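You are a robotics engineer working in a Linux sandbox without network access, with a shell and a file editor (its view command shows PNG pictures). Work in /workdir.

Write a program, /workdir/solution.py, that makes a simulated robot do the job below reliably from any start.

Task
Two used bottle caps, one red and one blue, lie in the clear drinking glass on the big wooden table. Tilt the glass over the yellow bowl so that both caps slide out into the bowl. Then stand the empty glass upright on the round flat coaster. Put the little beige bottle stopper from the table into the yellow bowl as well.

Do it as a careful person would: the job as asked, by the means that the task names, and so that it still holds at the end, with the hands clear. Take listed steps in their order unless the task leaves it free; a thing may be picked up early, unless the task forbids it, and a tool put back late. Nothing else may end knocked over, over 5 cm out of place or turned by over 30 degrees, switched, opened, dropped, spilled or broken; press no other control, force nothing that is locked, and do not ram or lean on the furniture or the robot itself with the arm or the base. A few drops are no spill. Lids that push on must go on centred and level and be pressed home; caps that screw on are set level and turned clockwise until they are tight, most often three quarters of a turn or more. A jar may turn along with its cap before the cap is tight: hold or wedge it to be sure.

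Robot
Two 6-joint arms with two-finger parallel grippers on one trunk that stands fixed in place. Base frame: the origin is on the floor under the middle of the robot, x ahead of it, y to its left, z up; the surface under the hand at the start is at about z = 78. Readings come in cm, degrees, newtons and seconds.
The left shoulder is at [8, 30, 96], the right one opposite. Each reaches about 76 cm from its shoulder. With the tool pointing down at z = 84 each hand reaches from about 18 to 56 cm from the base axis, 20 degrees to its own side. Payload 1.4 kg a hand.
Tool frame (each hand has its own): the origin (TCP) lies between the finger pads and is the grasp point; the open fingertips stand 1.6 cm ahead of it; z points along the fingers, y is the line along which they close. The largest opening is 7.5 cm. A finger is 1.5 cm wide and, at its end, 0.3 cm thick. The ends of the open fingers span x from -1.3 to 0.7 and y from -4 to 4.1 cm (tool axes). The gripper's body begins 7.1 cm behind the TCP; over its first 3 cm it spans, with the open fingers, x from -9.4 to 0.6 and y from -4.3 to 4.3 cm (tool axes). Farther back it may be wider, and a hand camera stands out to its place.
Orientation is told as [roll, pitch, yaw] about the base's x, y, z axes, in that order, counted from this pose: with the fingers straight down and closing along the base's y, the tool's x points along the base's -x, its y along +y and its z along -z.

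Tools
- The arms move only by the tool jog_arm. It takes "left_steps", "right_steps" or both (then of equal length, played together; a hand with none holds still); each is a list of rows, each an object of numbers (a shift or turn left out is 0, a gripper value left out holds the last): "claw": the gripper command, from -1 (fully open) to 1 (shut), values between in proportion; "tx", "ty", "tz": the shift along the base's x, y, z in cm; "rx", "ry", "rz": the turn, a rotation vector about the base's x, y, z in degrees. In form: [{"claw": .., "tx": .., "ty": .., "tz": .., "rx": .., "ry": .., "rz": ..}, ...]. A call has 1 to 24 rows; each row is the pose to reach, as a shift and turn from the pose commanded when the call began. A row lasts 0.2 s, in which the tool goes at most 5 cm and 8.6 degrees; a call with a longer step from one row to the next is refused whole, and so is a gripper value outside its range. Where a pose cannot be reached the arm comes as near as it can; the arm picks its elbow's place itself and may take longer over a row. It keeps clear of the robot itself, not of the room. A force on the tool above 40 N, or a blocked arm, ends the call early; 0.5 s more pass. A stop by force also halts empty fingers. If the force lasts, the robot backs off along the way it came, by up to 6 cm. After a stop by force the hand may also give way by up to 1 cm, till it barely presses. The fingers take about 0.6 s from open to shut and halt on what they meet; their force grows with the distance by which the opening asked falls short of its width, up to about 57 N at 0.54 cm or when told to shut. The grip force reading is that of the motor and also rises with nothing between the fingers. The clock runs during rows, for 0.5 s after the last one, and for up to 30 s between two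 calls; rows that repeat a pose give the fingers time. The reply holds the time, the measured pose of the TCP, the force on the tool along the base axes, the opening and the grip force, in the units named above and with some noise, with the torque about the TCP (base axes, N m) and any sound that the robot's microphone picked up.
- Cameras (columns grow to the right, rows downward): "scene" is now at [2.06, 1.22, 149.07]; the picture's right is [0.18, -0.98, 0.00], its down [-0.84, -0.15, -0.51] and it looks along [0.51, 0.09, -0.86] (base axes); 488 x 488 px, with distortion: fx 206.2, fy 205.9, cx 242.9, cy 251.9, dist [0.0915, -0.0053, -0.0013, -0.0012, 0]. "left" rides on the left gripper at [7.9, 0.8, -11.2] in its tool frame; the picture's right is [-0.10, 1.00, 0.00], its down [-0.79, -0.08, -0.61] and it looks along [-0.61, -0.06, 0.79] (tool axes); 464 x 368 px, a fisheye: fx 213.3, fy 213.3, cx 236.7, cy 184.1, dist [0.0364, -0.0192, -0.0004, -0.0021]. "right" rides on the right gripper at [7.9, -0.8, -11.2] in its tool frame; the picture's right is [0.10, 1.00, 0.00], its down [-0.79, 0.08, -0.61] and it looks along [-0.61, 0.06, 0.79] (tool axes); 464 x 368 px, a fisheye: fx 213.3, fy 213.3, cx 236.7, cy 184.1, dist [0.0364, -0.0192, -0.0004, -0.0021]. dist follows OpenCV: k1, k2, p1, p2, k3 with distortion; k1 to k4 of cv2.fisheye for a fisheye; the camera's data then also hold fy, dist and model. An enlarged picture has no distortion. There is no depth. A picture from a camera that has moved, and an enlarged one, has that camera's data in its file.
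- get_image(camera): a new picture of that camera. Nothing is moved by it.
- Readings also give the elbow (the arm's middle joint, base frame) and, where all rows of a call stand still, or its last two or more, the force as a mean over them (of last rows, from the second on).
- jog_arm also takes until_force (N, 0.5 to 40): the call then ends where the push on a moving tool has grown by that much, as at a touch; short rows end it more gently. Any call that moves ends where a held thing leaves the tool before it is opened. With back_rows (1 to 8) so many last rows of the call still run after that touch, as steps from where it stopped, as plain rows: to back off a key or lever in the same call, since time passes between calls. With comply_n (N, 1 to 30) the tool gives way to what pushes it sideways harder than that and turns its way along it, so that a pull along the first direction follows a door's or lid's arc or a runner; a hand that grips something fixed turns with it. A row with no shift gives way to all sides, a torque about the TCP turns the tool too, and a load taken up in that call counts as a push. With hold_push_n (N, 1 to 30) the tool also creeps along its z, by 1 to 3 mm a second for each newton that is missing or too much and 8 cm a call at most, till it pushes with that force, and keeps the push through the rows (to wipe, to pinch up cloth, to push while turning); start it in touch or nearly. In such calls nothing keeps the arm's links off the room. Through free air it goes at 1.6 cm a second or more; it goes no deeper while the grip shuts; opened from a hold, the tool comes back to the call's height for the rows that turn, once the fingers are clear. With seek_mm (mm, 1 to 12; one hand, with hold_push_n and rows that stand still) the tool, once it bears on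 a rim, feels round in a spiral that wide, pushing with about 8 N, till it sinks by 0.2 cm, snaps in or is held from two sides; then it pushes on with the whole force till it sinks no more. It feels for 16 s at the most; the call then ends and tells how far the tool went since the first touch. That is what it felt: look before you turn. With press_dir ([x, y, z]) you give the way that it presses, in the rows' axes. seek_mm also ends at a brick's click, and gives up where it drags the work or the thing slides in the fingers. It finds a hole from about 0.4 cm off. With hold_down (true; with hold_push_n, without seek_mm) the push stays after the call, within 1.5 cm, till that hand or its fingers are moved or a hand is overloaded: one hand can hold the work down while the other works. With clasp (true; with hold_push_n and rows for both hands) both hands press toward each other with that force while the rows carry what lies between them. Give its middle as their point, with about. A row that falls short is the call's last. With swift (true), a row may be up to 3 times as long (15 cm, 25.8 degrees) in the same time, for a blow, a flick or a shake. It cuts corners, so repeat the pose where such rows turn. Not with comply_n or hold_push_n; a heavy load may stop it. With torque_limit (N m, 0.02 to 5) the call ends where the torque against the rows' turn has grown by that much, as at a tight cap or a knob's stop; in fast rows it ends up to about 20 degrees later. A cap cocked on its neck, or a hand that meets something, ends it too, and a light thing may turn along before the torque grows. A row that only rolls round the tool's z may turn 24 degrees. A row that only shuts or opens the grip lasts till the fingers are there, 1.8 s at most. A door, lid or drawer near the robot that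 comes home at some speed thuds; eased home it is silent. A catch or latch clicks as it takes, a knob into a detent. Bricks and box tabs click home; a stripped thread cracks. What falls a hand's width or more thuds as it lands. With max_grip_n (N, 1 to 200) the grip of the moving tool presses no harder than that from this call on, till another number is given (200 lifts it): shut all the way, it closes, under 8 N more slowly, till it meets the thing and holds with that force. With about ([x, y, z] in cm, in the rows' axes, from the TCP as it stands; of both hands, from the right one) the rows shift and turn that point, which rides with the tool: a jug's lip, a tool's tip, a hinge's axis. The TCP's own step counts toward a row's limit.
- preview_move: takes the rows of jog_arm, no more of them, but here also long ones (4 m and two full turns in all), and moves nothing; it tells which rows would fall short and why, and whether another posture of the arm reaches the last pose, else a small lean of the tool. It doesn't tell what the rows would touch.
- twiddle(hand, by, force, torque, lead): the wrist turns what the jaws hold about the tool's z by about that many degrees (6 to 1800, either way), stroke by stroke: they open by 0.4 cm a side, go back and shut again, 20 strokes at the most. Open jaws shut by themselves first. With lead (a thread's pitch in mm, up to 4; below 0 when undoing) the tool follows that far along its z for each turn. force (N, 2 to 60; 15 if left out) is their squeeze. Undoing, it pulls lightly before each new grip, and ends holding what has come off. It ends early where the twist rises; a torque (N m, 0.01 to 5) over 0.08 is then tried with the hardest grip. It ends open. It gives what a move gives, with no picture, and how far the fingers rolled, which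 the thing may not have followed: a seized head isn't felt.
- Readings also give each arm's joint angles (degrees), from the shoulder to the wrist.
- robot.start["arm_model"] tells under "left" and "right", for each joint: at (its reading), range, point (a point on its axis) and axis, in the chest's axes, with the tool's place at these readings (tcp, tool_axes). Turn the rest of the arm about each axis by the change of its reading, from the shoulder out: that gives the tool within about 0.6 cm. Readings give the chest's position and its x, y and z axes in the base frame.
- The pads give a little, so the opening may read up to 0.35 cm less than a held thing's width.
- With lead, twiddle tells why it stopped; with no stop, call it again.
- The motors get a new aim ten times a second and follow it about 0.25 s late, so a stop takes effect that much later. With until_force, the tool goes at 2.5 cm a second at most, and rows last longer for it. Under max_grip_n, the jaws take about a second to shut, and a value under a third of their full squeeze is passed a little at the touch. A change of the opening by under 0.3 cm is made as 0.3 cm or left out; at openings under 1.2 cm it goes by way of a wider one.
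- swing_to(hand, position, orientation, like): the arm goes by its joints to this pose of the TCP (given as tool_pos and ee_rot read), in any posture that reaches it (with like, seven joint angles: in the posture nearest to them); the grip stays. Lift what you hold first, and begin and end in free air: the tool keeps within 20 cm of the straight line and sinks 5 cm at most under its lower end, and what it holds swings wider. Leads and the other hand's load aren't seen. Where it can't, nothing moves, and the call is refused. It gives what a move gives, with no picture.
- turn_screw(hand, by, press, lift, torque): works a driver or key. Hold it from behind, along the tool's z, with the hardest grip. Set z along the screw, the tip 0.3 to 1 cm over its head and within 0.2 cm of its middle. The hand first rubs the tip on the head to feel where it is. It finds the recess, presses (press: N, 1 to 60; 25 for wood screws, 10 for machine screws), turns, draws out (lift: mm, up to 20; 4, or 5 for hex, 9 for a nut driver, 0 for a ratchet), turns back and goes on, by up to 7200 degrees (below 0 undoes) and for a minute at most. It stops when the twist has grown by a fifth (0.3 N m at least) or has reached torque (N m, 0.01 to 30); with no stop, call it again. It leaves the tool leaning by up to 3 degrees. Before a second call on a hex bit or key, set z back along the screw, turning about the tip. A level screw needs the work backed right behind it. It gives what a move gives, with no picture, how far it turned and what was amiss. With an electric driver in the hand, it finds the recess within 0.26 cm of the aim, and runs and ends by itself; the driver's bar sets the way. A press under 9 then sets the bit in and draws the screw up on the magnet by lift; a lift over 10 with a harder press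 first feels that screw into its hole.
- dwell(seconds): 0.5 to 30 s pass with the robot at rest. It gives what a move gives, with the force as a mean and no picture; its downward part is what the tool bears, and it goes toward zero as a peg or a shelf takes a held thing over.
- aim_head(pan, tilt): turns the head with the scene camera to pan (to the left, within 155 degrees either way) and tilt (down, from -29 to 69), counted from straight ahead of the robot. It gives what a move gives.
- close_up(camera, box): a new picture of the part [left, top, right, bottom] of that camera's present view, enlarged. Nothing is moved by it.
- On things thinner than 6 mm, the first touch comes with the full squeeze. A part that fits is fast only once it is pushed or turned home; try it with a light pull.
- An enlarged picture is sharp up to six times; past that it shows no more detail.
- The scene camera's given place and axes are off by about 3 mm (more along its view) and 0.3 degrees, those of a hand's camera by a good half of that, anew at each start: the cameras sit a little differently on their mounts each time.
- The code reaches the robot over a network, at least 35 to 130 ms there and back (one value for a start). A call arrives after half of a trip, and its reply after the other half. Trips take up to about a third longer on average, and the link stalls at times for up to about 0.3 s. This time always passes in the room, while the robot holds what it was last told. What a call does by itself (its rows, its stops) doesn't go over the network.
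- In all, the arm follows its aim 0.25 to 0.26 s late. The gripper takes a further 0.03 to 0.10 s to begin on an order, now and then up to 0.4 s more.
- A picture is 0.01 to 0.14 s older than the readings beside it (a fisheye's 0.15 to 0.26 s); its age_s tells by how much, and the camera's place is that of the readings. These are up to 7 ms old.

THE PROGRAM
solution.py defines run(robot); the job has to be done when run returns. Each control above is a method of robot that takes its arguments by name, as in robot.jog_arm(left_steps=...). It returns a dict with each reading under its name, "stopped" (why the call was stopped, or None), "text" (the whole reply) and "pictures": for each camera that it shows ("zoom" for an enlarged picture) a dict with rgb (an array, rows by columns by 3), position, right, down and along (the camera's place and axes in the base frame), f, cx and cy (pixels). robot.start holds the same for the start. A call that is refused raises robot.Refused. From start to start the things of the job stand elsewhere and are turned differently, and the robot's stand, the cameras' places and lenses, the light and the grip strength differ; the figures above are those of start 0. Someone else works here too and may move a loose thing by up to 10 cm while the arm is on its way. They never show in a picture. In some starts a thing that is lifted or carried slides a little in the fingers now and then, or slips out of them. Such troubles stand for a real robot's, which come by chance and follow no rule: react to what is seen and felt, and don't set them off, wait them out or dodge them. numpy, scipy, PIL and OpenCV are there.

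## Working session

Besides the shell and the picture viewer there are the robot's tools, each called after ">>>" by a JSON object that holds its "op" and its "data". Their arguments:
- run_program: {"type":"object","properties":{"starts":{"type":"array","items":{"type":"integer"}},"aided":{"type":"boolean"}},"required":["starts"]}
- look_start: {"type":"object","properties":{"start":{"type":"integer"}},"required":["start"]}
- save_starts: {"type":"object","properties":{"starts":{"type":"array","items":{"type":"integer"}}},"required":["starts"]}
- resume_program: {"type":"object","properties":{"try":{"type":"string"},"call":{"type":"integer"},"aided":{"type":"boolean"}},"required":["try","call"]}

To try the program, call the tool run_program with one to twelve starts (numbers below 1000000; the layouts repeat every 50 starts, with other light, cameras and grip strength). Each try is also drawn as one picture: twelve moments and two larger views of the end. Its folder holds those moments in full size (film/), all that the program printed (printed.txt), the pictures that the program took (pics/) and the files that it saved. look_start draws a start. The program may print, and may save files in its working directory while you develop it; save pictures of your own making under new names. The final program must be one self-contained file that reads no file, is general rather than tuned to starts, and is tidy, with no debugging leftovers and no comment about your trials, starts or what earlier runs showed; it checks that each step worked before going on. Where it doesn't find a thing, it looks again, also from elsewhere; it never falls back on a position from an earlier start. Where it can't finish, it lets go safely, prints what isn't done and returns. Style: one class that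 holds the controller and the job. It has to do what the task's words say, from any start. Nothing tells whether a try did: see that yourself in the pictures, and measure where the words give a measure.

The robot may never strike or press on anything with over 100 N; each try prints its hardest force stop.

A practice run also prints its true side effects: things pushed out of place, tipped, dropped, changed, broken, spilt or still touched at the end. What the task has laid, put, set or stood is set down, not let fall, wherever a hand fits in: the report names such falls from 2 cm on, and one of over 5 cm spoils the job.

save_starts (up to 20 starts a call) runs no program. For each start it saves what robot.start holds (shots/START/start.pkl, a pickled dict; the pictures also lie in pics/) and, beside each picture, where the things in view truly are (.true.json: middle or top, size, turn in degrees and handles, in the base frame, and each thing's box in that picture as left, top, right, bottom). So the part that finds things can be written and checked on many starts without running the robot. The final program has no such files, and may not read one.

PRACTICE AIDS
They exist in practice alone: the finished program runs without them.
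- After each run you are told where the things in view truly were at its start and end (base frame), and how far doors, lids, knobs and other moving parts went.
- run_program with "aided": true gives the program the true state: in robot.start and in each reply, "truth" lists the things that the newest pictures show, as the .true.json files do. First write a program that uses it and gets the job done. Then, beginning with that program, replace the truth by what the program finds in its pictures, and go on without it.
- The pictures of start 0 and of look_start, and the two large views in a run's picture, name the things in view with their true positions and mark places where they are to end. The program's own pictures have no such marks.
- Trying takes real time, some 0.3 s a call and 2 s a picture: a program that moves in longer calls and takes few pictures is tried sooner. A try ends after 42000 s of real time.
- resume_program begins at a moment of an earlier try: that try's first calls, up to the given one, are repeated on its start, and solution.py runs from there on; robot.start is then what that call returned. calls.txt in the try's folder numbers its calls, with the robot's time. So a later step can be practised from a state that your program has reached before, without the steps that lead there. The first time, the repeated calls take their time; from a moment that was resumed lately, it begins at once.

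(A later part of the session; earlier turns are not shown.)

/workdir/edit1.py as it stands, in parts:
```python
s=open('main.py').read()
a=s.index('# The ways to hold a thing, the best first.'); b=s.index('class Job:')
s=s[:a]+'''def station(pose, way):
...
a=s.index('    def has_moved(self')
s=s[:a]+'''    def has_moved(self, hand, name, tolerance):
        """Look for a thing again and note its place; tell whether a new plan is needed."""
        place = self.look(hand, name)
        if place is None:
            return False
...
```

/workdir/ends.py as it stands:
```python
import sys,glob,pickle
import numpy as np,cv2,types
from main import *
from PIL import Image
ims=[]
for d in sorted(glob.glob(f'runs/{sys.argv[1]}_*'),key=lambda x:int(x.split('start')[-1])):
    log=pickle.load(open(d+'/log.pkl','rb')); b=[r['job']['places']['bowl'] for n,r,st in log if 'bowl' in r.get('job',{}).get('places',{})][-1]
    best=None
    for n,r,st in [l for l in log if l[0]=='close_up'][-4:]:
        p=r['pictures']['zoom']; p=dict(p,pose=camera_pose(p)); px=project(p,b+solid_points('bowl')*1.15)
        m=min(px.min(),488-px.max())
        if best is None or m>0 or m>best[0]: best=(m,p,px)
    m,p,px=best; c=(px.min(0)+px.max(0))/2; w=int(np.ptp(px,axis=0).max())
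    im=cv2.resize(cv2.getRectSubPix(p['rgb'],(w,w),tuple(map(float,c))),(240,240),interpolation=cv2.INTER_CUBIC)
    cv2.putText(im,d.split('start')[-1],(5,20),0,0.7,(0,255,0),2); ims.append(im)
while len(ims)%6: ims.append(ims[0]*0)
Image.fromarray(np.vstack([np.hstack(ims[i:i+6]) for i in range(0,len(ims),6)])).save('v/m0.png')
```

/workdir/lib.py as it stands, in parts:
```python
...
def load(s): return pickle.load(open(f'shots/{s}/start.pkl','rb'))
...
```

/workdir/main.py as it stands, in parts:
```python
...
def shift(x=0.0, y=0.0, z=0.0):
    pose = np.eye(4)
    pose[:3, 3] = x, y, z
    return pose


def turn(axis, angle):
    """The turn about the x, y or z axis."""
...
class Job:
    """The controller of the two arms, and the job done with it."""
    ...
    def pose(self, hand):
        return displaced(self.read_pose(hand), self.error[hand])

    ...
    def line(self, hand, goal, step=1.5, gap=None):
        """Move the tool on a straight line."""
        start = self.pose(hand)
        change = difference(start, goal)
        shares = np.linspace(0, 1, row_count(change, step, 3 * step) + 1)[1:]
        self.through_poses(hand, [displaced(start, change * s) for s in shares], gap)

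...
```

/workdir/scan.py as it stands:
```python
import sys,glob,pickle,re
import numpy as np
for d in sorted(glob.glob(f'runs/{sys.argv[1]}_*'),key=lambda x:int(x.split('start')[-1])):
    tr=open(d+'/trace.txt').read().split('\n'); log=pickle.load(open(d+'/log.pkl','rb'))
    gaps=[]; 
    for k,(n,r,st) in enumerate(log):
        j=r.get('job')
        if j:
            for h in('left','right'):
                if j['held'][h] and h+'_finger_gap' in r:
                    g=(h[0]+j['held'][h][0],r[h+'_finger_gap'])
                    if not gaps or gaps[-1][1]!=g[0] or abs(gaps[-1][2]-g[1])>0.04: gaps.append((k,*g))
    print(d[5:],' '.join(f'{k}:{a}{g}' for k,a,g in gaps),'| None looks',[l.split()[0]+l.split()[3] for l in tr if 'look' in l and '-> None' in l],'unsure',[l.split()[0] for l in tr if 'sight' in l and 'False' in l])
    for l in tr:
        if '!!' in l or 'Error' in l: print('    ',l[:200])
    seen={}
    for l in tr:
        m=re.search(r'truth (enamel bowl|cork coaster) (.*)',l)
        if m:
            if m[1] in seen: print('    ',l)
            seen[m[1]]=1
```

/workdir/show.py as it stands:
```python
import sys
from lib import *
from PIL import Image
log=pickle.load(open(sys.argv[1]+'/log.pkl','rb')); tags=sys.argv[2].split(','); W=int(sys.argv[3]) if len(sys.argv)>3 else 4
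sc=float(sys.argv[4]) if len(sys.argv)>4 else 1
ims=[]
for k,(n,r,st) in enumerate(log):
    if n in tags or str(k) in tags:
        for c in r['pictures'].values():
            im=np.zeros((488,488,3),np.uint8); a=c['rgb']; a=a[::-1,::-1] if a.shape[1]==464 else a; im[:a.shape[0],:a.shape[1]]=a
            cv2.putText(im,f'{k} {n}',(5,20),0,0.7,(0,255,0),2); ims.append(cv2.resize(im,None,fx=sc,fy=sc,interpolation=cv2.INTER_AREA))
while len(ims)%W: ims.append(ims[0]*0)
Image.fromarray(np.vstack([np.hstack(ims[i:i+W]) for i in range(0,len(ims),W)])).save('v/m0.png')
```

```bash
cd /workdir && python scan.py 011; python ends.py 011; cat t13.py; python t13.py 010 011 2>&1 | tail -30; grep -A14 "touch_down" runs/011_start51/trace.txt | tail -22 | cut -c1-200
```

```text
011_start27 22:lg5.96 29:lg6.0 37:lg5.96 77:lc2.12 | None looks [] unsure []
     29 !! jog_arm None ['heard: thud']
011_start28 22:lg5.94 68:lc2.08 | None looks [] unsure []
011_start29 23:lg6.0 73:rg6.03 106:lc2.12 | None looks [] unsure []
011_start50 22:lg5.99 73:rg6.05 108:lc2.09 | None looks [] unsure []
011_start51 22:lg6.0 24:lg5.83 72:lc2.09 | None looks [] unsure []
011_start52 22:lg5.95 73:rg6.21 108:lc2.1 | None looks [] unsure []
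011_start57 23:lg6.37 75:rg6.02 109:lc2.1 | None looks [] unsure []
     30 !! jog_arm None ['heard: thud, thud']
011_start61 26:lg5.82 78:rg6.25 112:lc2.11 | None looks [] unsure []
011_start67 23:lg5.87 25:lg5.97 71:rg6.24 72:rg6.14 105:lc2.08 | None looks [] unsure []
     31 !! jog_arm None ['heard: thud, thud']
011_start70 23:lg6.18 84:rg6.0 117:lc2.1 | None looks [] unsure []
     30 !! jog_arm None ['heard: thud, thud']
011_start71 22:lg5.94 68:lc2.12 | None looks [] unsure []
011_start74 23:lg6.08 73:lc2.11 | None looks [] unsure []
import sys,pickle,types,glob
from main import *
np.set_printoptions(linewidth=200,suppress=True,precision=1)
log=pickle.load(open('runs/009_start11/log.pkl','rb'))
for k in range(138,len(log)):
    n,r,st=log[k]; print(k,n,np.array(r.get('left_joint angles')),r.get('left_tool_pos'),r.get('left_ee_rot'),r.get('left_ft_force'),r.get('time'))
print(log[-1][1]['text']); print([np.array(list(x.values())) for x in log[-1][1]['args']['left_steps']])
for d in sorted(glob.glob('runs/00[89]_*')):
    log=pickle.load(open(d+'/log.pkl','rb')); last={}; o=[]
    for k,(n,r,st) in enumerate(log):
        held=[v for v in r.get('job',{}).get('held',{}).values() if v]
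        for t in r.get('truth',[]):
            if 'cap' in t['name'] or 'bread' in t['name']: continue
            nm=t['name'].split()[-1]
            if nm in last and nm not in held and np.linalg.norm(np.subtract(last[nm],t['centre'])[:2])>0.15: o.append(f"{k}:{nm}{np.subtract(t['centre'],last[nm])}")
            last[nm]=t['centre']
    print(d[5:],*o)
left_elbow: [29.0, 31.09, 111.9]
right_tool_pos: [37.71, -52.34, 117.63]
right_ee_rot: [0.7, -50.0, -35.8]
right_ft_force: [0.2, 1.8, -1.2]
right_torque: [-0.02, 0.0, -0.04]
right_finger_gap: 7.48
right_finger_force: 0.1
right_joint angles: [-35.3, 0.6, 0.0, 69.3, 60.1, 89.7, 0.3]
right_elbow: [7.89, -31.29, 122.4]
left joints allow a turn about the tool's z of: [120.0, -120.0]
chest position: [0.01, -0.01, 96.02]
chest axes: [[1.0, 0.0, 0.0], [0.0, 1.0, 0.0], [0.0, 0.0, 1.0]]
head pan, tilt: [-0.1, 54.9]
[array([ 1. ,  0.1,  2.6,  0.3, -3.3,  0. ]), array([ 1. ,  0.1,  3.5,  0.3, -3.3,  0. ]), array([ 1. ,  0.1,  4.3,  0.3, -3.3,  0. ]), array([ 1. ,  0.1,  5.2,  0.3, -3.3,  0. ]), array([ 1. ,  0.1,  6.1,  0.3, -3.3,  0. ]), array([ 0.8,  0.1,  5.9,  0.3, -2.2,  0. ]), array([ 0.8,  0.1,  6.8,  0.3, -2.2,  0. ]), array([ 0.8,  0.1,  7.7,  0.3, -2.2,  0. ]), array([ 0.8,  0.1,  7.7,  0.3, -2.2,  0. ])]
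008_start0 130:cork[-1.9 -0.5 -1.4]
008_start1 141:bowl[-0.3  0.2  0. ]
008_start2
008_start3
009_start10 19:glass[0.1 0.2 0. ]
009_start11 19:glass[-0.3 -0.2  0. ] 66:glass[-0.6 -0.2  0. ] 67:glass[-7.6 -2.9  0. ] 85:glass[0.2 0.1 0. ] 127:cork[-0.3 -0.2  0. ] 144:cork[ 2.  -0.3 -1.4]
009_start12 21:glass[ 0.  -0.2  0. ] 96:cork[ 0.2  0.1 -0.6]
009_start13 56:glass[0.2 0.  0. ] 114:cork[0.1 0.3 0. ] 128:cork[-1.3 -0.9 -1.3]
009_start14 56:glass[ 0.6 -0.4 -0.3] 115:cork[0.1 0.2 0. ] 131:cork[-1.8 -1.  -1.5]
009_start3 61:glass[ 0.1 -0.3 -0.1] 72:cork[-4.   3.6  0. ] 100:cork[-0.1  0.4 -0.1] 101:cork[ 0.5  2.3 -1.3]
009_start4 61:glass[ 0.1 -0.2 -0.1]
009_start5 22:bowl[0.2 0.3 0. ] 110:cork[0.1 0.2 0. ] 125:cork[ 0.4  0.  -0.2]
009_start6
009_start7 24:bowl[0.2 0.4 0. ] 63:glass[ 6.5 -2.6  0. ] 64:glass[ 1.2 -0.3  0. ] 131:cork[ 0.9 -0.1 -0.7]
009_start8 67:glass[-0.6 -5.8  0. ] 136:cork[ 0.4 -0.1 -0.2]
009_start9 21:glass[0.  0.3 0. ] 60:glass[ 0.1 -0.2 -0.1] 81:glass[-0.2  0.2  0. ] 128:cork[0.2 0.  0.3]
49    touch_down left P[56.23, -13.97, 82.87] 2.50 -> None [0.11, -0.1, -0.04, -0.32, -0.33, -0.02]
49 >> let_go left glass 7.50
52 >> survey
57 >> search
59    sight left -> pic True [-0.32, 0.93, 0.59, -1.75, -1.88, -2.19] gap 7.5
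60    survey -> None {glass:[57.67, -14.49, 78.0],bowl:[59.53, 30.69, 78.0],coaster:[56.64, -14.27, 78.0],cork:[44.8, 4.13, 78.0]}{'red cap', 'blue cap'}{}
60    glass_on_coaster -> True 
60 >> take cork bowl
60 >> approach left cork cork fn (above,before,close) 5.20
63    sight left -> pic True [-0.31, 0.63, 0.34, -2.03, -0.39, -2.35] gap 5.1
63    look left cork -> ([44.8, 4.12, 78.0],None) 
65    sight left -> pic True [-0.29, 0.69, 0.31, -2.02, -0.32, -2.37] gap 5.1
65    look left cork -> ([44.79, 4.12, 78.0],None) 
67    sight left -> pic True [-0.26, 0.71, 0.35, -2.0, -0.3, -2.43] gap 5.1
67    look left cork -> ([44.78, 4.14, 78.0],None) 
--
84    touch_down left P[59.15, 30.66, 81.09] 0.30 -> None [0.19, 0.09, 0.64, 0.05, -0.44, 0.18]
84 >> let_go left cork 3.59
86    truth cork [60.4, 31.7, 79.5] 90
86 >> survey
90    survey -> None {glass:[57.67, -14.49, 78.0],bowl:[59.53, 30.69, 78.0],coaster:[56.65, -14.27, 78.0]}{'red cap', 'cork', 'blue cap'}{}
90    glass_on_coaster -> True 
```

View /workdir/v/m0.png

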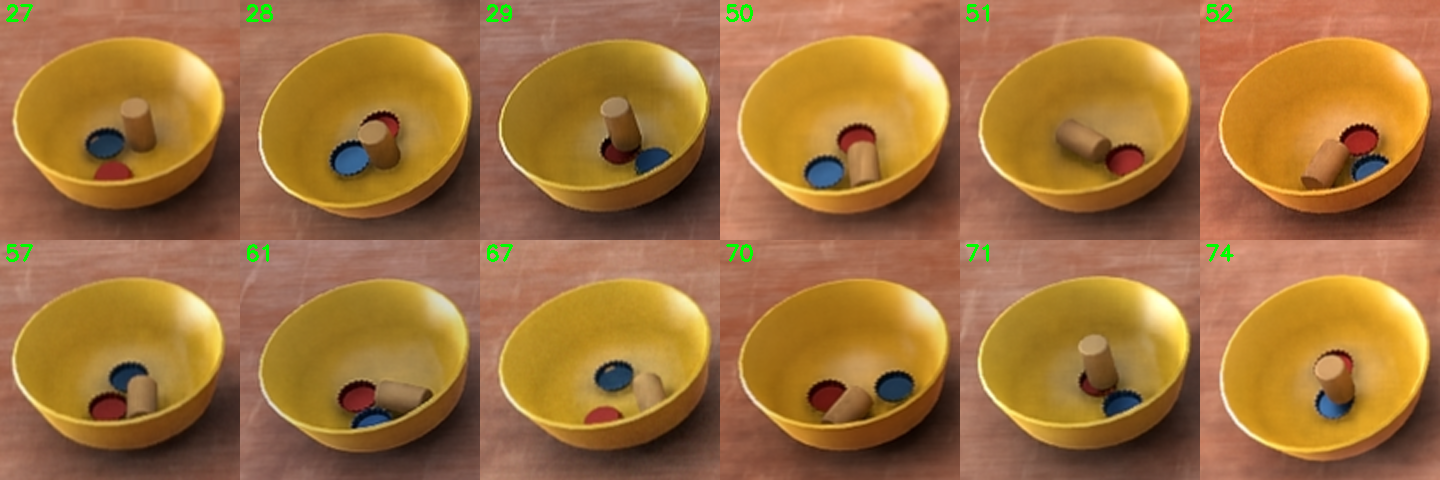

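```bash
cd /workdir && cat > jumps.py <<'E'
import sys,pickle,glob
import numpy as np
np.set_printoptions(linewidth=200,suppress=True,precision=1)
for d in sorted(sum([glob.glob(f'runs/{a}_*') for a in sys.argv[1:]],[])):
    log=pickle.load(open(d+'/log.pkl','rb')); last={}; o=[]
    for k,(n,r,st) in enumerate(log):
        held=[v for v in r.get('job',{}).get('held',{}).values() if v]
        for t in r.get('truth',[]):
            if 'cap' in t['name'] or 'bread' in t['name']: continue
            nm=t['name'].split()[-1]
            if nm in last and nm not in held and np.linalg.norm(np.subtract(last[nm],t['centre'])[:2])>(0.5 if nm!='cork' or abs(last[nm][2]-79.9)<.1 else 4): o.append(f"{k}:{nm}{np.subtract(t['centre'],last[nm])}")
            last[nm]=t['centre']
    if o: print(d[5:],*o)
E
python jumps.py 010 011
cat > scen_cork.py <<'E'

_take=Job.take; _steps=Job.open_steps
def _t(self,name,goal):
    h=_take(self,name,goal)
    if name=='cork' and not hasattr(self,'_dropped'):
        self._dropped=1
        P=self.pose(h); self.line(h,shift(z=-3)@P@turn('y',-25)@turn('z',25))
        self.robot.jog_arm(**{h+'_steps':[{'claw':-0.3}]*3}); self.robot.jog_arm(**{h+'_steps':[{'claw':1.0}]*3})
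    return h
Job.take=_t
Job.open_steps=lambda self:[s for s in _steps(self) if 'cork' in s[0]]
E
cat main.py scen_cork.py devwrap.py > solution.py
```

```text
010_start19 63:cork[-3.7 -3.5  0. ] 65:cork[-2.7 -2.7  0. ]
010_start20 58:glass[ 4.1 -9.   0. ]
011_start27 51:glass[-0.3 -0.5 -1. ] 61:cork[5.5 2.4 0. ] 63:cork[1.5 0.7 0. ]
011_start67 49:glass[ 0.9 -0.8 -0.4]
011_start70 63:glass[1.8 6.7 0. ] 64:glass[0.2 0.8 0. ]
```

>>> {"op": "run_program", "data": {"starts": [100,101,103,107,112,117,122,124], "aided": true}}

```text
start 100: the program ran to its end; ended at 97 s after 62 calls; force stops 0; side effects: none; picture: runs/012_start100/film.png
truly, at the start (base frame, cm): ribbed glass middle [51.0, 0.0, 82.7], turned 90.0 degrees; enamel bowl middle [59.2, 20.1, 81.1], turned 83.0 degrees; cork coaster middle [63.5, -20.1, 78.3], turned 62.0 degrees; cork middle [44.3, 19.3, 79.9], turned -72.0 degrees
truly, at the end (base frame, cm): ribbed glass middle [51.0, 0.0, 82.7], turned 90.0 degrees; enamel bowl middle [59.2, 20.1, 81.1], turned 83.0 degrees; cork coaster middle [63.5, -20.1, 78.3], turned 62.0 degrees; cork middle [59.1, 20.0, 79.5], turned -100.0 degrees
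Mishap: the cork slipped out of the left hand
The glass stands empty on the coaster, and the cork is in the bowl.

start 101: the program ran to its end; ended at 122 s after 79 calls; force stops 0; side effects: none; picture: runs/012_start101/film.png
truly, at the start (base frame, cm): ribbed glass middle [51.0, 0.0, 82.7], turned 90.0 degrees; enamel bowl middle [59.5, 30.0, 81.1], turned 97.0 degrees; cork coaster middle [56.7, -14.9, 78.3], turned -83.0 degrees; cork middle [44.8, 3.5, 79.9], turned -66.0 degrees
truly, at the end (base frame, cm): ribbed glass middle [51.0, 0.0, 82.7], turned 90.0 degrees; enamel bowl middle [68.5, 32.1, 81.1], turned 97.0 degrees; cork coaster middle [56.7, -14.9, 78.3], turned -83.0 degrees; cork middle [69.3, 32.3, 79.5], turned 92.0 degrees
Mishap: the cork slipped out of the left hand
The glass stands empty on the coaster, and the cork is in the bowl.

start 103: the program ran to its end; ended at 102 s after 63 calls; force stops 0; side effects: none; picture: runs/012_start103/film.png
truly, at the start (base frame, cm): ribbed glass middle [51.0, 0.0, 82.7], turned 90.0 degrees; enamel bowl middle [52.3, 22.7, 81.1], turned -50.0 degrees; cork coaster middle [49.6, -17.6, 78.3], turned 108.0 degrees; cork middle [42.5, 6.0, 79.9], turned -156.0 degrees
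truly, at the end (base frame, cm): ribbed glass middle [51.0, 0.0, 82.7], turned 90.0 degrees; enamel bowl middle [52.3, 22.7, 81.1], turned -50.0 degrees; cork coaster middle [49.6, -17.6, 78.3], turned 108.0 degrees; cork middle [52.1, 22.9, 79.5], turned -98.0 degrees
Mishap: the cork slipped out of the left hand
The glass stands empty on the coaster, and the cork is in the bowl.

start 107: the program ran to its end; ended at 103 s after 64 calls; force stops 0; side effects: none; picture: runs/012_start107/film.png
truly, at the start (base frame, cm): ribbed glass middle [56.0, -5.0, 82.7], turned 90.0 degrees; enamel bowl middle [72.5, 22.2, 81.1], turned 119.0 degrees; cork coaster middle [49.2, -27.2, 78.3], turned 28.0 degrees; cork middle [49.6, -5.4, 79.9], turned -62.0 degrees
truly, at the end (base frame, cm): ribbed glass middle [56.0, -5.0, 82.7], turned 89.0 degrees; enamel bowl middle [72.5, 22.2, 81.1], turned 119.0 degrees; cork coaster middle [49.2, -27.2, 78.3], turned 28.0 degrees; cork middle [72.8, 22.2, 80.3], turned -85.0 degrees
Mishap: the cork slipped out of the left hand
The glass stands empty on the coaster, and the cork is in the bowl.

start 112: the program ran to its end; ended at 101 s after 67 calls; force stops 0; side effects: none; picture: runs/012_start112/film.png
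truly, at the start (base frame, cm): ribbed glass middle [56.0, 0.0, 82.7], turned 90.0 degrees; enamel bowl middle [62.6, 15.6, 81.1], turned -128.0 degrees; cork coaster middle [64.0, -10.4, 78.3], turned 88.0 degrees; cork middle [49.0, 1.8, 79.9], turned 87.0 degrees
truly, at the end (base frame, cm): ribbed glass middle [56.1, 0.1, 82.7], turned 86.0 degrees; enamel bowl middle [62.6, 15.6, 81.1], turned -128.0 degrees; cork coaster middle [64.0, -10.4, 78.3], turned 88.0 degrees; cork middle [62.4, 15.9, 79.5], turned -17.0 degrees
Mishap: the cork slipped out of the left hand
The glass stands empty on the coaster, and the cork is in the bowl.

start 117: the program ran to its end; ended at 97 s after 58 calls; force stops 0; side effects: none; picture: runs/012_start117/film.png
truly, at the start (base frame, cm): ribbed glass middle [56.0, 5.0, 82.7], turned 90.0 degrees; enamel bowl middle [65.6, 35.6, 81.1], turned 106.0 degrees; cork coaster middle [67.6, -10.1, 78.3], turned 140.0 degrees; cork middle [46.3, 19.8, 79.9], turned 169.0 degrees
truly, at the end (base frame, cm): ribbed glass middle [56.0, 5.0, 82.7], turned 90.0 degrees; enamel bowl middle [65.6, 35.6, 81.1], turned 106.0 degrees; cork coaster middle [67.6, -10.1, 78.3], turned 140.0 degrees; cork middle [65.8, 35.7, 79.5], turned 95.0 degrees
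Mishap: the cork slipped out of the left hand
The glass stands empty on the coaster, and the cork is in the bowl.

start 122: the program ran to its end; ended at 166 s after 97 calls; force stops 0; side effects: none; picture: runs/012_start122/film.png
truly, at the start (base frame, cm): ribbed glass middle [51.0, 0.0, 82.7], turned 90.0 degrees; enamel bowl middle [43.1, 23.5, 81.1], turned 150.0 degrees; cork coaster middle [60.5, -13.0, 78.3], turned 78.0 degrees; cork middle [47.5, 6.3, 79.9], turned 150.0 degrees
truly, at the end (base frame, cm): ribbed glass middle [51.0, 0.0, 82.7], turned 90.0 degrees; enamel bowl middle [43.1, 23.5, 81.1], turned 150.0 degrees; cork coaster middle [60.5, -13.0, 78.3], turned 78.0 degrees; cork middle [54.3, 2.4, 79.1], turned -120.0 degrees
Mishap: the cork slipped out of the left hand
Mishap: the cork is out of reach
Mishap: the cork is out of reach
Mishap: the cork is out of reach
Mishap: the cork is out of reach
Mishap: the cork is out of reach
Mishap: the cork is out of reach
Mishap: the cork is out of reach
Mishap: the cork is out of reach
Mishap: the cork is out of reach
Mishap: the cork is out of reach
Mishap: the cork is out of reach
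Not done: the cork is not in the bowl.

start 124: the program ran to its end; ended at 72 s after 61 calls; force stops 0; side effects: none; picture: runs/012_start124/film.png
truly, at the start (base frame, cm): ribbed glass middle [46.0, 0.0, 82.7], turned 90.0 degrees; enamel bowl middle [42.5, 24.3, 81.1], turned -101.0 degrees; cork coaster middle [37.9, -18.5, 78.3], turned 2.0 degrees; cork middle [41.5, 13.2, 79.9], turned 5.0 degrees; bread cloth middle [76.1, -51.9, 86.2], its own corners [[102.3, -61.4, 78.1], [83.9, -27.1, 78.1], [51.1, -41.7, 78.1], [68.3, -76.3, 78.1]], 56% lying open; bread basket middle [76.0, -52.0, 82.6], turned 90.0 degrees
truly, at the end (base frame, cm): ribbed glass middle [46.0, 0.0, 82.7], turned 90.0 degrees; enamel bowl middle [42.5, 24.3, 81.1], turned -101.0 degrees; cork coaster middle [37.9, -18.5, 78.3], turned 2.0 degrees; cork middle [40.6, 14.3, 79.1], turned 8.0 degrees
Mishap: the cork slipped out of the left hand
Mishap: the cork is out of reach
Mishap: the cork is out of reach
Mishap: the cork is out of reach
Mishap: the cork is out of reach
Mishap: the cork is out of reach
Mishap: the cork is out of reach
Mishap: the cork is out of reach
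Mishap: the cork is out of reach
Mishap: the cork is out of reach
Mishap: the cork is out of reach
Mishap: the cork is out of reach
Not done: the cork is not in the bowl.
```

```bash
cd /workdir && for s in 27 67; do grep -B16 -A4 "touch_down" runs/011_start$s/trace.txt | head -24 | cut -c1-160; echo; done; cat > t35.py <<'E'
import sys,pickle,glob
import numpy as np
np.set_printoptions(linewidth=200,suppress=True,precision=2)
for d in sorted(sum([glob.glob(f'runs/{a}_*') for a in sys.argv[1:]],[])):
    log=pickle.load(open(d+'/log.pkl','rb')); tr=open(d+'/trace.txt').read().split('\n'); o=[]
    def T(k):
        return [t for kk in range(k+1) for t in log[kk][1].get('truth',[]) if 'glass' in t['name']][-1]
    for l in tr:
        if '>> let_go' in l and 'glass' in l:
            k=int(l.split()[0]); a,b=T(k),T(k+3); o.append(f"{k}: tilt {a.get('tilt')} {np.subtract(b['centre'],a['centre'])}")
    print(d[5:],*o)
E
python t35.py 010 011; tail -8 runs/012_start124/trace.txt | cut -c1-220
```

```text
34    caps_in_glass left -> False 
34 >> put left coaster fn
34 >> approach left glass coaster fn (above,over)
35    truth ribbed glass [50.6, -12.6, 93.0] 1
36    sight left -> pic True [0.21, 0.44, -1.1, 2.28, 0.53, 0.7] gap 6.0
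36    look left coaster -> ([56.37, -19.58, 78.0],None) 
37    truth ribbed glass [56.5, -19.7, 85.9] 2
38    sight left -> pic True [0.3, 0.59, -1.24, 2.45, 0.26, 0.58] gap 5.96
38    look left coaster -> ([56.33, -19.57, 78.0],None) 
38    align left P[56.01, -19.26, 85.41] 0.30 -> None [0.14, 0.03, 0.07, 0.03, -0.4, -0.09]
39    truth ribbed glass [56.3, -19.5, 84.8] 2
41    truth ribbed glass [56.5, -19.8, 85.1] 2
43    truth ribbed glass [56.4, -19.7, 84.5] 2
45    truth ribbed glass [56.4, -19.8, 83.9] 2
46    truth ribbed glass [56.3, -19.7, 83.3] 2
50    truth ribbed glass [56.5, -19.9, 84.3] 2
50    touch_down left P[56.01, -19.26, 82.91] 2.50 -> None [0.1, -0.22, 1.03, -0.45, -0.24, -0.05]
50 >> let_go left glass 7.50
51    truth ribbed glass [56.2, -20.4, 83.3] 0
53 >> survey
58    survey -> None {glass:[56.7, -20.52, 78.0],bowl:[70.73, 19.81, 78.0],coaster:[56.25, -19.44, 78.0],cork:[50.01, 13.83, 78.0]}{'red cap', 'blue cap'}{}
--
77 >> put left bowl fn
77 >> approach left cork bowl fn (above,over)

34    truth ribbed glass [64.5, 44.4, 90.9] 46
35    sight left -> pic True [0.11, -0.09, 0.25, -0.67, -1.06, 2.9] gap 5.97
35    caps_in_glass left -> False 
35 >> put left coaster fn
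35 >> approach left glass coaster fn (above,over)
35 >> set_aside left
35 >> put left None fn
35 >> approach left glass None fn (above,over)
36    truth ribbed glass [42.6, 4.7, 91.5] 13
37    sight left -> pic True [-0.1, 0.48, 0.12, -1.25, 0.64, 2.95] gap 5.97
38    truth ribbed glass [50.2, -0.9, 84.3] 14
39    sight left -> pic True [-0.22, 0.44, 0.04, -1.32, 0.89, 2.96] gap 5.94
39    align left P[49.61, 0.26, 84.99] 0.30 -> None [-0.1, -0.11, 0.03, -0.24, 0.05, -0.12]
41    truth ribbed glass [50.2, -0.9, 83.8] 14
43    truth ribbed glass [50.2, -0.9, 83.1] 14
46    truth ribbed glass [50.7, -1.2, 83.1] 16
48    touch_down left P[49.61, 0.26, 82.49] 2.50 -> None [0.18, -0.03, 1.39, -0.29, -0.66, -0.02]
48 >> let_go left glass 7.50
49    truth ribbed glass [51.3, -1.8, 82.7] 0
51 >> survey
56    survey -> None {glass:[51.56, -1.77, 78.0],bowl:[66.01, 35.75, 78.0],coaster:[67.87, -10.05, 78.0],cork:[46.61, 19.97, 78.0]}{'blue cap', 'red cap'}{}
--
70    truth ribbed glass [51.6, -2.1, 82.7] 1
71    truth ribbed glass [51.6, -2.2, 91.3] 1

010_start15 52: tilt 2 [ 0.2  0.1 -0.1] 95: tilt 1 [0.1 0.1 0. ]
010_start16 48: tilt 5 [-0.5  0.  -0.2] 89: tilt 0 [0. 0. 0.]
010_start17 51: tilt 0 [ 0.  -0.1  0. ] 90: tilt 3 [-0.2  0.  -0.1]
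010_start18 49: tilt 1 [0. 0. 0.]
010_start19 52: tilt 5 [ 0.2 -0.3 -0.2]
010_start20 45: tilt 1 [-0.1  0.   0. ] 90: tilt 0 [0. 0. 0.]
010_start21 50: tilt 1 [ 0.  -0.1  0. ]
010_start22 49: tilt 1 [0. 0. 0.]
010_start23 48: tilt 1 [0.1 0.1 0. ]
010_start24 49: tilt 3 [ 0.  -0.2 -0.1]
010_start25 50: tilt 0 [0. 0. 0.] 93: tilt 1 [ 0.  -0.1  0. ]
010_start26 49: tilt 2 [ 0.1 -0.2 -0.1]
011_start27 50: tilt 2 [-0.3 -0.5 -1. ]
011_start28 49: tilt 1 [0.1 0.  0. ]
011_start29 50: tilt 1 [ 0.  -0.1  0. ] 88: tilt 1 [0. 0. 0.]
011_start50 50: tilt 1 [0. 0. 0.] 90: tilt 1 [0.  0.1 0. ]
011_start51 49: tilt 1 [0.1 0.  0. ]
011_start52 50: tilt 1 [ 0.  -0.1  0. ] 89: tilt 1 [0. 0. 0.]
011_start57 50: tilt 1 [0. 0. 0.] 90: tilt 2 [-0.2  0.1  0. ]
011_start61 55: tilt 2 [ 0.2 -0.1 -0.1] 93: tilt 1 [-0.1  0.   0. ]
011_start67 48: tilt 15 [ 0.9 -0.8 -0.4] 86: tilt 2 [-0.2  0.1 -0.1]
011_start70 50: tilt 0 [0. 0. 0.] 99: tilt 1 [0.1 0.  0. ]
011_start71 49: tilt 1 [ 0.1  0.  -0.6]
011_start74 53: tilt 2 [-0.2 -0.1 -0.1]
58    glass_on_coaster -> False 
58 >> take cork bowl
58 >> approach left cork cork fn (above,before,close) 5.20
58 >> approach right cork cork fn (above,before,close) 5.20
58 >> free_hands
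58 >> survey
61    survey -> None {glass:[45.69, -0.01, 78.0],bowl:[42.45, 24.4, 78.0],coaster:[37.44, -18.41, 78.0],cork:[40.36, 14.44, 78.0]}set(){'cork': 105}
61    glass_on_coaster -> False 
```

```bash
cd /workdir && cat slide.py; python slide.py 010 2>&1 | cut -c1-330; python slide.py 011 2>&1 | cut -c1-330
```

```text
import sys,pickle,types,glob
from main import *
np.set_printoptions(linewidth=200,suppress=True,precision=1)
for d in sorted(glob.glob(f'runs/{sys.argv[1]}_*'),key=lambda x:int(x.split('start')[-1])):
    log=pickle.load(open(d+'/log.pkl','rb')); J=Job(types.SimpleNamespace(start=log[0][1])); T={};off=None;o=[]
    for k,(n,r,st) in enumerate(log[:-1]):
        for t in r.get('truth',[]): T[t['name'].split()[-1]]=t
        if off is None and 'glass' in r.get('job',{}).get('places',{}): off=np.r_[r['job']['places']['glass'][:2]-T['glass']['centre'][:2],0]
        if n in HANDS and r['job']['held'][n]:
            nm=r['job']['held'][n]; j=log[k+1][1]['job']; J.state=st; J.error=j['error']; G=J.pose(n)@j['hold'][n]; t=T[nm]
            e=G[:3,:3].T@(t['centre']+off-apply(G,[0,0,SOLIDS[nm][2]/2]))
            o.append(f"{k}{n[0]}{nm[0]} {e[0]:.1f},{e[2]:.1f} t{t['tilt']-tilt_of(G):.0f}{'*' if tilt_of(G)>30 else ''} |")
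    print(d.split('start')[-1],*o)
15 28lg -0.2,0.1 t-1* | 30lg -0.2,0.0 t-2* | 37lg 0.1,-0.3 t-2* | 39lg -0.1,0.1 t1 | 41lg -0.2,0.1 t3 | 78rg -0.1,0.2 t-1 | 80rg -0.1,0.1 t0 | 116lc 0.3,0.1 t0 | 118lc 0.3,0.1 t-1 |
16 25lg -0.7,-1.4 t5* | 27lg -0.7,-1.5 t5* | 34lg -0.7,-1.4 t6* | 36lg -0.5,-1.2 t2 | 38lg -0.4,-1.2 t6 | 74rg 0.1,0.1 t-0 | 76rg 0.2,0.1 t-0 | 110lc 0.2,-0.1 t0 | 112lc 0.1,-0.1 t0 |
17 26lg -0.1,0.1 t0* | 28lg -0.1,0.1 t0* | 35lg -0.1,0.2 t1* | 37lg 0.0,0.2 t-1 | 39lg -0.0,0.1 t1 | 77rg 0.4,0.2 t2 | 79rg 0.5,0.2 t3 | 316lc -0.1,-0.0 t-0 | 318lc -0.0,-0.0 t-0 |
18 25lg -0.0,-0.1 t-1* | 27lg -0.1,-0.1 t-0* | 34lg -0.0,-0.1 t-1* | 36lg -0.1,-0.1 t1 | 38lg -0.2,0.0 t1 | 70lc 0.0,0.1 t0 | 72lc 0.0,0.1 t-0 |
19 27lg -0.0,0.0 t-0* | 29lg -0.0,-0.2 t-1* | 36lg 0.0,0.1 t-4* | 38lg 0.3,0.4 t-0 | 40lg 0.3,0.3 t4 | 80lc 0.5,0.2 t0 | 82lc 0.4,0.1 t-0 |
20 27lg -0.1,-2.7 t3* | 29lg -0.1,-2.8 t2* | 36lg 0.0,-2.6 t0* | 38lg 0.0,-2.6 t1 | 40lg 0.0,-2.6 t1 | 77rg -0.0,0.2 t0 | 79rg 0.1,0.1 t-0 | 138lc 0.2,0.2 t0 | 140lc 0.1,0.1 t0 |
21 26lg -0.1,-0.0 t-0* | 28lg -0.1,-0.0 t-0* | 35lg -0.1,0.0 t0* | 37lg -0.0,-0.0 t0 | 39lg 0.0,0.1 t-0 | 125lc 0.0,0.0 t0 | 127lc -0.1,0.0 t0 |
22 25lg -0.0,0.1 t-0* | 27lg 0.1,0.2 t-1* | 34lg -0.0,0.0 t0* | 36lg -0.1,-0.0 t-0 | 38lg -0.0,0.0 t1 | 71lc 0.2,0.0 t0 | 73lc 0.2,0.1 t1 |
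23 24lg 0.0,0.0 t-0* | 26lg -0.0,0.1 t0* | 33lg 0.0,0.1 t0* | 35lg -0.0,0.0 t0 | 37lg -0.1,0.1 t1 | 69lc 0.2,-0.0 t-0 | 71lc 0.1,-0.1 t-0 |
24 25lg -0.8,-3.9 t-0* | 27lg -0.7,-4.0 t0* | 34lg -0.6,-3.9 t-4* | 36lg -0.5,-3.7 t3 | 39lg -0.4,-3.7 t3 | 121rc 0.3,0.1 t-1 | 123rc 0.3,0.0 t-0 |
25 25lg -0.1,-0.1 t0* | 27lg -0.2,-0.1 t-0* | 34lg -0.1,0.0 t-0* | 36lg -0.1,0.1 t-1 | 38lg -0.1,0.1 t1 | 80rg 0.1,-0.0 t-0 | 82rg 0.1,-0.1 t-0 | 114lc 0.1,0.0 t-0 | 116lc 0.0,0.0 t-0 |
26 25lg -0.3,-0.2 t-0* | 27lg -0.2,-0.3 t-1* | 34lg -0.2,-0.1 t-1* | 36lg 0.0,0.2 t-0 | 38lg 0.1,0.1 t2 | 71lc 0.2,0.3 t-1 | 73lc 0.2,0.1 t-0 |
27 25lg 0.2,0.1 t-1* | 27lg 0.2,0.1 t-1* | 34lg 0.3,0.2 t-1* | 36lg -0.1,0.1 t-1 | 38lg -0.0,0.1 t2 | 79lc 0.1,-0.0 t0 | 81lc 0.4,-0.1 t1 |
28 25lg -0.0,-0.1 t-0* | 27lg -0.0,-0.1 t-0* | 34lg 0.1,-0.1 t0* | 36lg -0.0,0.0 t1 | 38lg -0.1,0.0 t1 | 70lc 0.3,-0.1 t0 | 72lc 0.1,-0.0 t-0 |
29 26lg 0.0,0.2 t1* | 28lg 0.0,0.1 t0* | 35lg 0.1,0.2 t1* | 37lg -0.0,0.2 t1 | 39lg -0.0,0.2 t1 | 75rg -0.0,0.1 t0 | 77rg -0.0,0.1 t1 | 108lc 0.3,0.0 t-0 | 110lc 0.2,-0.1 t0 |
50 25lg 0.0,-0.0 t-1* | 27lg -0.0,-0.1 t-0* | 34lg -0.0,0.0 t-1* | 36lg 0.1,0.1 t-1 | 38lg 0.1,0.2 t1 | 75rg -0.1,0.1 t-1 | 77rg 0.0,0.1 t1 | 110lc 0.1,-0.0 t1 | 112lc 0.1,-0.0 t-0 |
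51 25lg 0.1,0.0 t-0* | 27lg 0.1,0.1 t-1* | 34lg 0.1,0.1 t-0* | 36lg 0.2,0.1 t0 | 38lg 0.2,0.2 t1 | 74lc 0.1,-0.0 t0 | 76lc 0.1,-0.0 t-0 |
52 25lg -0.2,0.1 t-0* | 27lg -0.1,0.1 t0* | 34lg -0.1,0.2 t-0* | 36lg -0.1,0.1 t-1 | 38lg 0.1,0.2 t-0 | 75rg 0.2,0.1 t0 | 77rg 0.3,0.1 t1 | 110lc -0.2,0.1 t0 | 112lc -0.2,-0.0 t1 |
57 26lg -0.0,0.0 t0* | 28lg -0.0,0.0 t0* | 35lg -0.1,0.0 t0* | 37lg 0.1,-0.0 t0 | 39lg -0.1,0.0 t-0 | 77rg 0.1,0.1 t1 | 79rg 0.1,0.1 t1 | 111lc 0.2,0.0 t0 | 113lc 0.1,0.1 t0 |
61 29lg -0.2,0.1 t1* | 31lg -0.2,0.1 t0* | 38lg -0.1,0.2 t-1* | 40lg -0.2,0.4 t0 | 42lg -0.1,0.3 t2 | 80rg -0.1,-0.1 t-0 | 82rg -0.1,-0.2 t1 | 114lc 0.2,0.1 t-0 | 116lc 0.2,0.1 t0 |
67 26lg 0.8,-1.0 t-11* | 28lg 0.7,-0.9 t-12* | 35lg 0.8,-1.0 t-12* | 37lg 0.9,-1.0 t11 | 39lg 0.9,-0.9 t14 | 73rg 0.2,0.1 t1 | 75rg 0.2,0.1 t2 | 107lc 0.0,-0.2 t-0 | 109lc -0.1,-0.2 t0 |
70 26lg -0.0,-0.0 t-0* | 28lg -0.1,-0.1 t0* | 35lg -0.1,-0.1 t0* | 37lg -0.0,0.1 t-1 | 39lg -0.1,0.0 t-1 | 86rg 0.2,0.0 t1 | 88rg 0.2,0.0 t-0 | 119lc 0.2,0.0 t0 | 121lc 0.1,0.0 t0 |
71 25lg -0.1,-0.0 t0* | 27lg -0.1,-0.2 t0* | 34lg -0.1,-0.1 t-0* | 36lg -0.0,0.0 t-0 | 38lg 0.0,0.0 t-0 | 70lc 0.1,0.0 t0 | 72lc 0.1,-0.0 t0 |
74 26lg -0.2,-0.2 t-0* | 29lg -0.3,-0.2 t-1* | 36lg -0.3,-0.0 t-1* | 38lg 0.1,0.2 t2 | 40lg 0.1,0.2 t2 | 75lc -0.1,0.1 t-0 | 77lc -0.1,-0.0 t-1 |
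```

```bash
cd /workdir && cat > t36.py <<'E'
import sys,pickle,types,glob
from main import *
np.set_printoptions(linewidth=200,suppress=True,precision=1)
for d,a,b in (('010_start24',19,28),('010_start20',21,28),('010_start16',19,26),('011_start67',20,27),('011_start57',20,26)):
    log=pickle.load(open(f'runs/{d}/log.pkl','rb')); print(d)
    for k in range(a,b):
        n,r,st=log[k]; T=[t for t in r.get('truth',[]) if 'glass' in t['name']]
        print('  ',k,n,r.get('time'),r.get('left_tool_pos'),r.get('left_ee_rot'),r.get('left_finger_gap'),r.get('left_finger_force'),r.get('left_ft_force'),[(t['centre'],t['tilt']) for t in T], r['job']['hold']['left'][:3,3])
E
python t36.py; python show.py runs/010_start24 19,25,27,36 4 0.75; cp v/m0.png v/m1.png;  python show.py runs/011_start74 20,26,29,38 4 0.75; python -c "
from PIL import Image; import numpy as np
Image.fromarray(np.vstack([np.array(Image.open('v/m1.png'))[:280],np.array(Image.open('v/m0.png'))[:280]])).save('v/m1.png')"
```

```text
010_start24
   19 jog_arm 27.0 [45.88, 0.45, 81.87] [0.8, -55.4, -40.0] 7.5 0.1 [-2.9, 2.8, 1.8] [([46.0, 0.0, 82.7], 0)] [0. 0. 0.]
   20 left None None None None None None [([46.0, 0.0, 82.7], 0)] [0. 0. 0.]
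   21 jog_arm 28.8 [45.86, 0.42, 81.86] [0.6, -55.3, -39.6] 6.18 35.9 [-2.2, 2.3, 0.6] [([46.0, -0.1, 82.7], 0)] [0. 0. 0.]
   22 jog_arm 31.2 [45.9, 0.41, 90.58] [0.2, -55.5, -39.2] 6.19 32.2 [-0.7, -0.8, -2.7] [([45.3, 0.2, 87.5], 1)] [3.4 0.  2.8]
   23 preview_move None None None None None None [([45.3, 0.2, 87.5], 1)] [3.4 0.  2.8]
   24 jog_arm 35.2 [41.16, 33.33, 91.5] [16.3, 0.8, -71.2] 6.19 32.3 [-1.8, -0.5, -0.7] [([40.3, 36.1, 90.3], 59)] [3.4 0.  2.8]
   25 left None None None None None None [([40.3, 36.1, 90.3], 59)] [3.4 0.  2.8]
   26 jog_arm 37.6 [41.04, 33.23, 89.64] [17.6, 13.5, -71.5] 6.19 32.5 [0.5, 0.4, 0.3] [([40.2, 36.3, 89.1], 72)] [3.4 0.  2.8]
   27 left None None None None None None [([40.2, 36.3, 89.1], 72)] [3.4 0.  2.8]
010_start20
   21 jog_arm 27.3 [55.54, -4.92, 82.66] [-0.2, -57.1, -35.5] 7.51 0.0 [0.9, -0.2, -3.2] [([56.0, -5.0, 82.7], 0)] [0. 0. 0.]
   22 jog_arm 28.3 [55.66, -5.15, 83.07] [-0.6, -57.9, -35.7] 7.51 0.0 [-0.2, 0.6, -2.3] [([56.0, -5.0, 82.7], 0)] [0. 0. 0.]
   23 jog_arm 30.3 [55.67, -5.16, 83.12] [-0.6, -58.0, -35.7] 6.07 34.9 [0.6, -1.4, -0.4] [([55.9, -5.1, 82.7], 1)] [0. 0. 0.]
   24 jog_arm 32.7 [55.64, -5.36, 91.86] [-0.7, -58.6, -35.9] 6.16 34.8 [-1.3, 0.8, -4.3] [([55.8, -5.2, 88.5], 3)] [3.8 0.  2.8]
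   25 preview_move None None None None None None [([55.8, -5.2, 88.5], 3)] [3.8 0.  2.8]
   26 jog_arm 37.2 [66.03, 35.38, 92.34] [40.7, -9.5, -56.3] 6.16 33.7 [-4.0, -0.4, -1.7] [([65.6, 37.3, 90.6], 60)] [3.8 0.  2.8]
   27 left None None None None None None [([65.6, 37.3, 90.6], 60)] [3.8 0.  2.8]
010_start16
   19 jog_arm 26.8 [45.44, -4.73, 83.62] [2.5, -60.0, -75.6] 7.5 0.1 [-4.0, 2.3, 1.2] [([46.0, -5.0, 82.7], 0)] [0. 0. 0.]
   20 left None None None None None None [([46.0, -5.0, 82.7], 0)] [0. 0. 0.]
   21 jog_arm 28.7 [45.45, -4.72, 83.63] [1.9, -60.1, -74.9] 5.89 35.8 [-2.4, 1.1, 1.5] [([46.1, -5.0, 82.7], 1)] [0. 0. 0.]
   22 jog_arm 31.1 [45.39, -4.79, 92.19] [2.1, -60.0, -75.0] 5.99 40.4 [1.1, -0.5, -3.1] [([46.0, -4.5, 89.7], 6)] [3.5 0.  2.7]
   23 preview_move None None None None None None [([46.0, -4.5, 89.7], 6)] [3.5 0.  2.7]
   24 jog_arm 34.9 [63.43, 16.29, 93.22] [27.2, -5.4, -95.7] 5.99 40.2 [0.1, -0.5, -0.6] [([63.7, 17.1, 91.9], 62)] [3.5 0.  2.7]
   25 left None None None None None None [([63.7, 17.1, 91.9], 62)] [3.5 0.  2.7]
011_start67
   20 left None None None None None None [([56.0, 5.0, 82.7], 0)] [0. 0. 0.]
   21 jog_arm 27.1 [55.92, 4.85, 82.25] [2.9, -56.3, -31.4] 7.49 0.2 [1.0, 0.1, -2.9] [([56.0, 5.0, 82.7], 0)] [0. 0. 0.]
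   22 jog_arm 28.9 [55.94, 4.93, 82.31] [3.3, -56.3, -31.4] 5.87 34.6 [0.2, -0.7, -0.4] [([55.9, 5.0, 82.7], 1)] [0. 0. 0.]
   23 jog_arm 31.3 [56.02, 4.97, 91.09] [3.1, -56.6, -30.9] 5.87 34.0 [2.3, -0.7, -5.2] [([56.0, 4.9, 91.4], 1)] [3.5 0.  2.9]
   24 preview_move None None None None None None [([56.0, 4.9, 91.4], 1)] [3.5 0.  2.9]
   25 jog_arm 35.8 [64.21, 44.16, 91.74] [34.8, -3.7, -61.8] 5.97 35.2 [-13.6, -2.0, -2.7] [([64.5, 44.1, 90.5], 47)] [3.5 0.  2.9]
   26 left None None None None None None [([64.5, 44.1, 90.5], 47)] [3.5 0.  2.9]
011_start57
   20 jog_arm 28.7 [55.59, -5.55, 83.41] [-3.3, -58.1, 5.6] 7.5 0.0 [-4.9, 4.7, 1.0] [([56.0, -5.0, 82.7], 0)] [0. 0. 0.]
   21 left None None None None None None [([56.0, -5.0, 82.7], 0)] [0. 0. 0.]
   22 jog_arm 30.6 [55.61, -5.56, 83.43] [-3.0, -58.1, 5.1] 6.37 34.8 [-4.8, 3.3, 1.0] [([56.0, -5.0, 82.7], 0)] [0. 0. 0.]
   23 jog_arm 33.0 [55.77, -5.5, 92.11] [-2.6, -58.0, 4.7] 6.37 34.4 [0.2, 0.6, -3.6] [([56.1, -5.1, 91.2], 0)] [3.6 0.  2.8]
   24 preview_move None None None None None None [([56.1, -5.1, 91.2], 0)] [3.6 0.  2.8]
   25 jog_arm 37.4 [72.37, 30.85, 92.51] [49.4, -14.5, -59.0] 6.37 34.1 [-7.6, 0.5, -1.9] [([72.8, 30.7, 91.7], 56)] [3.6 0.  2.8]
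```

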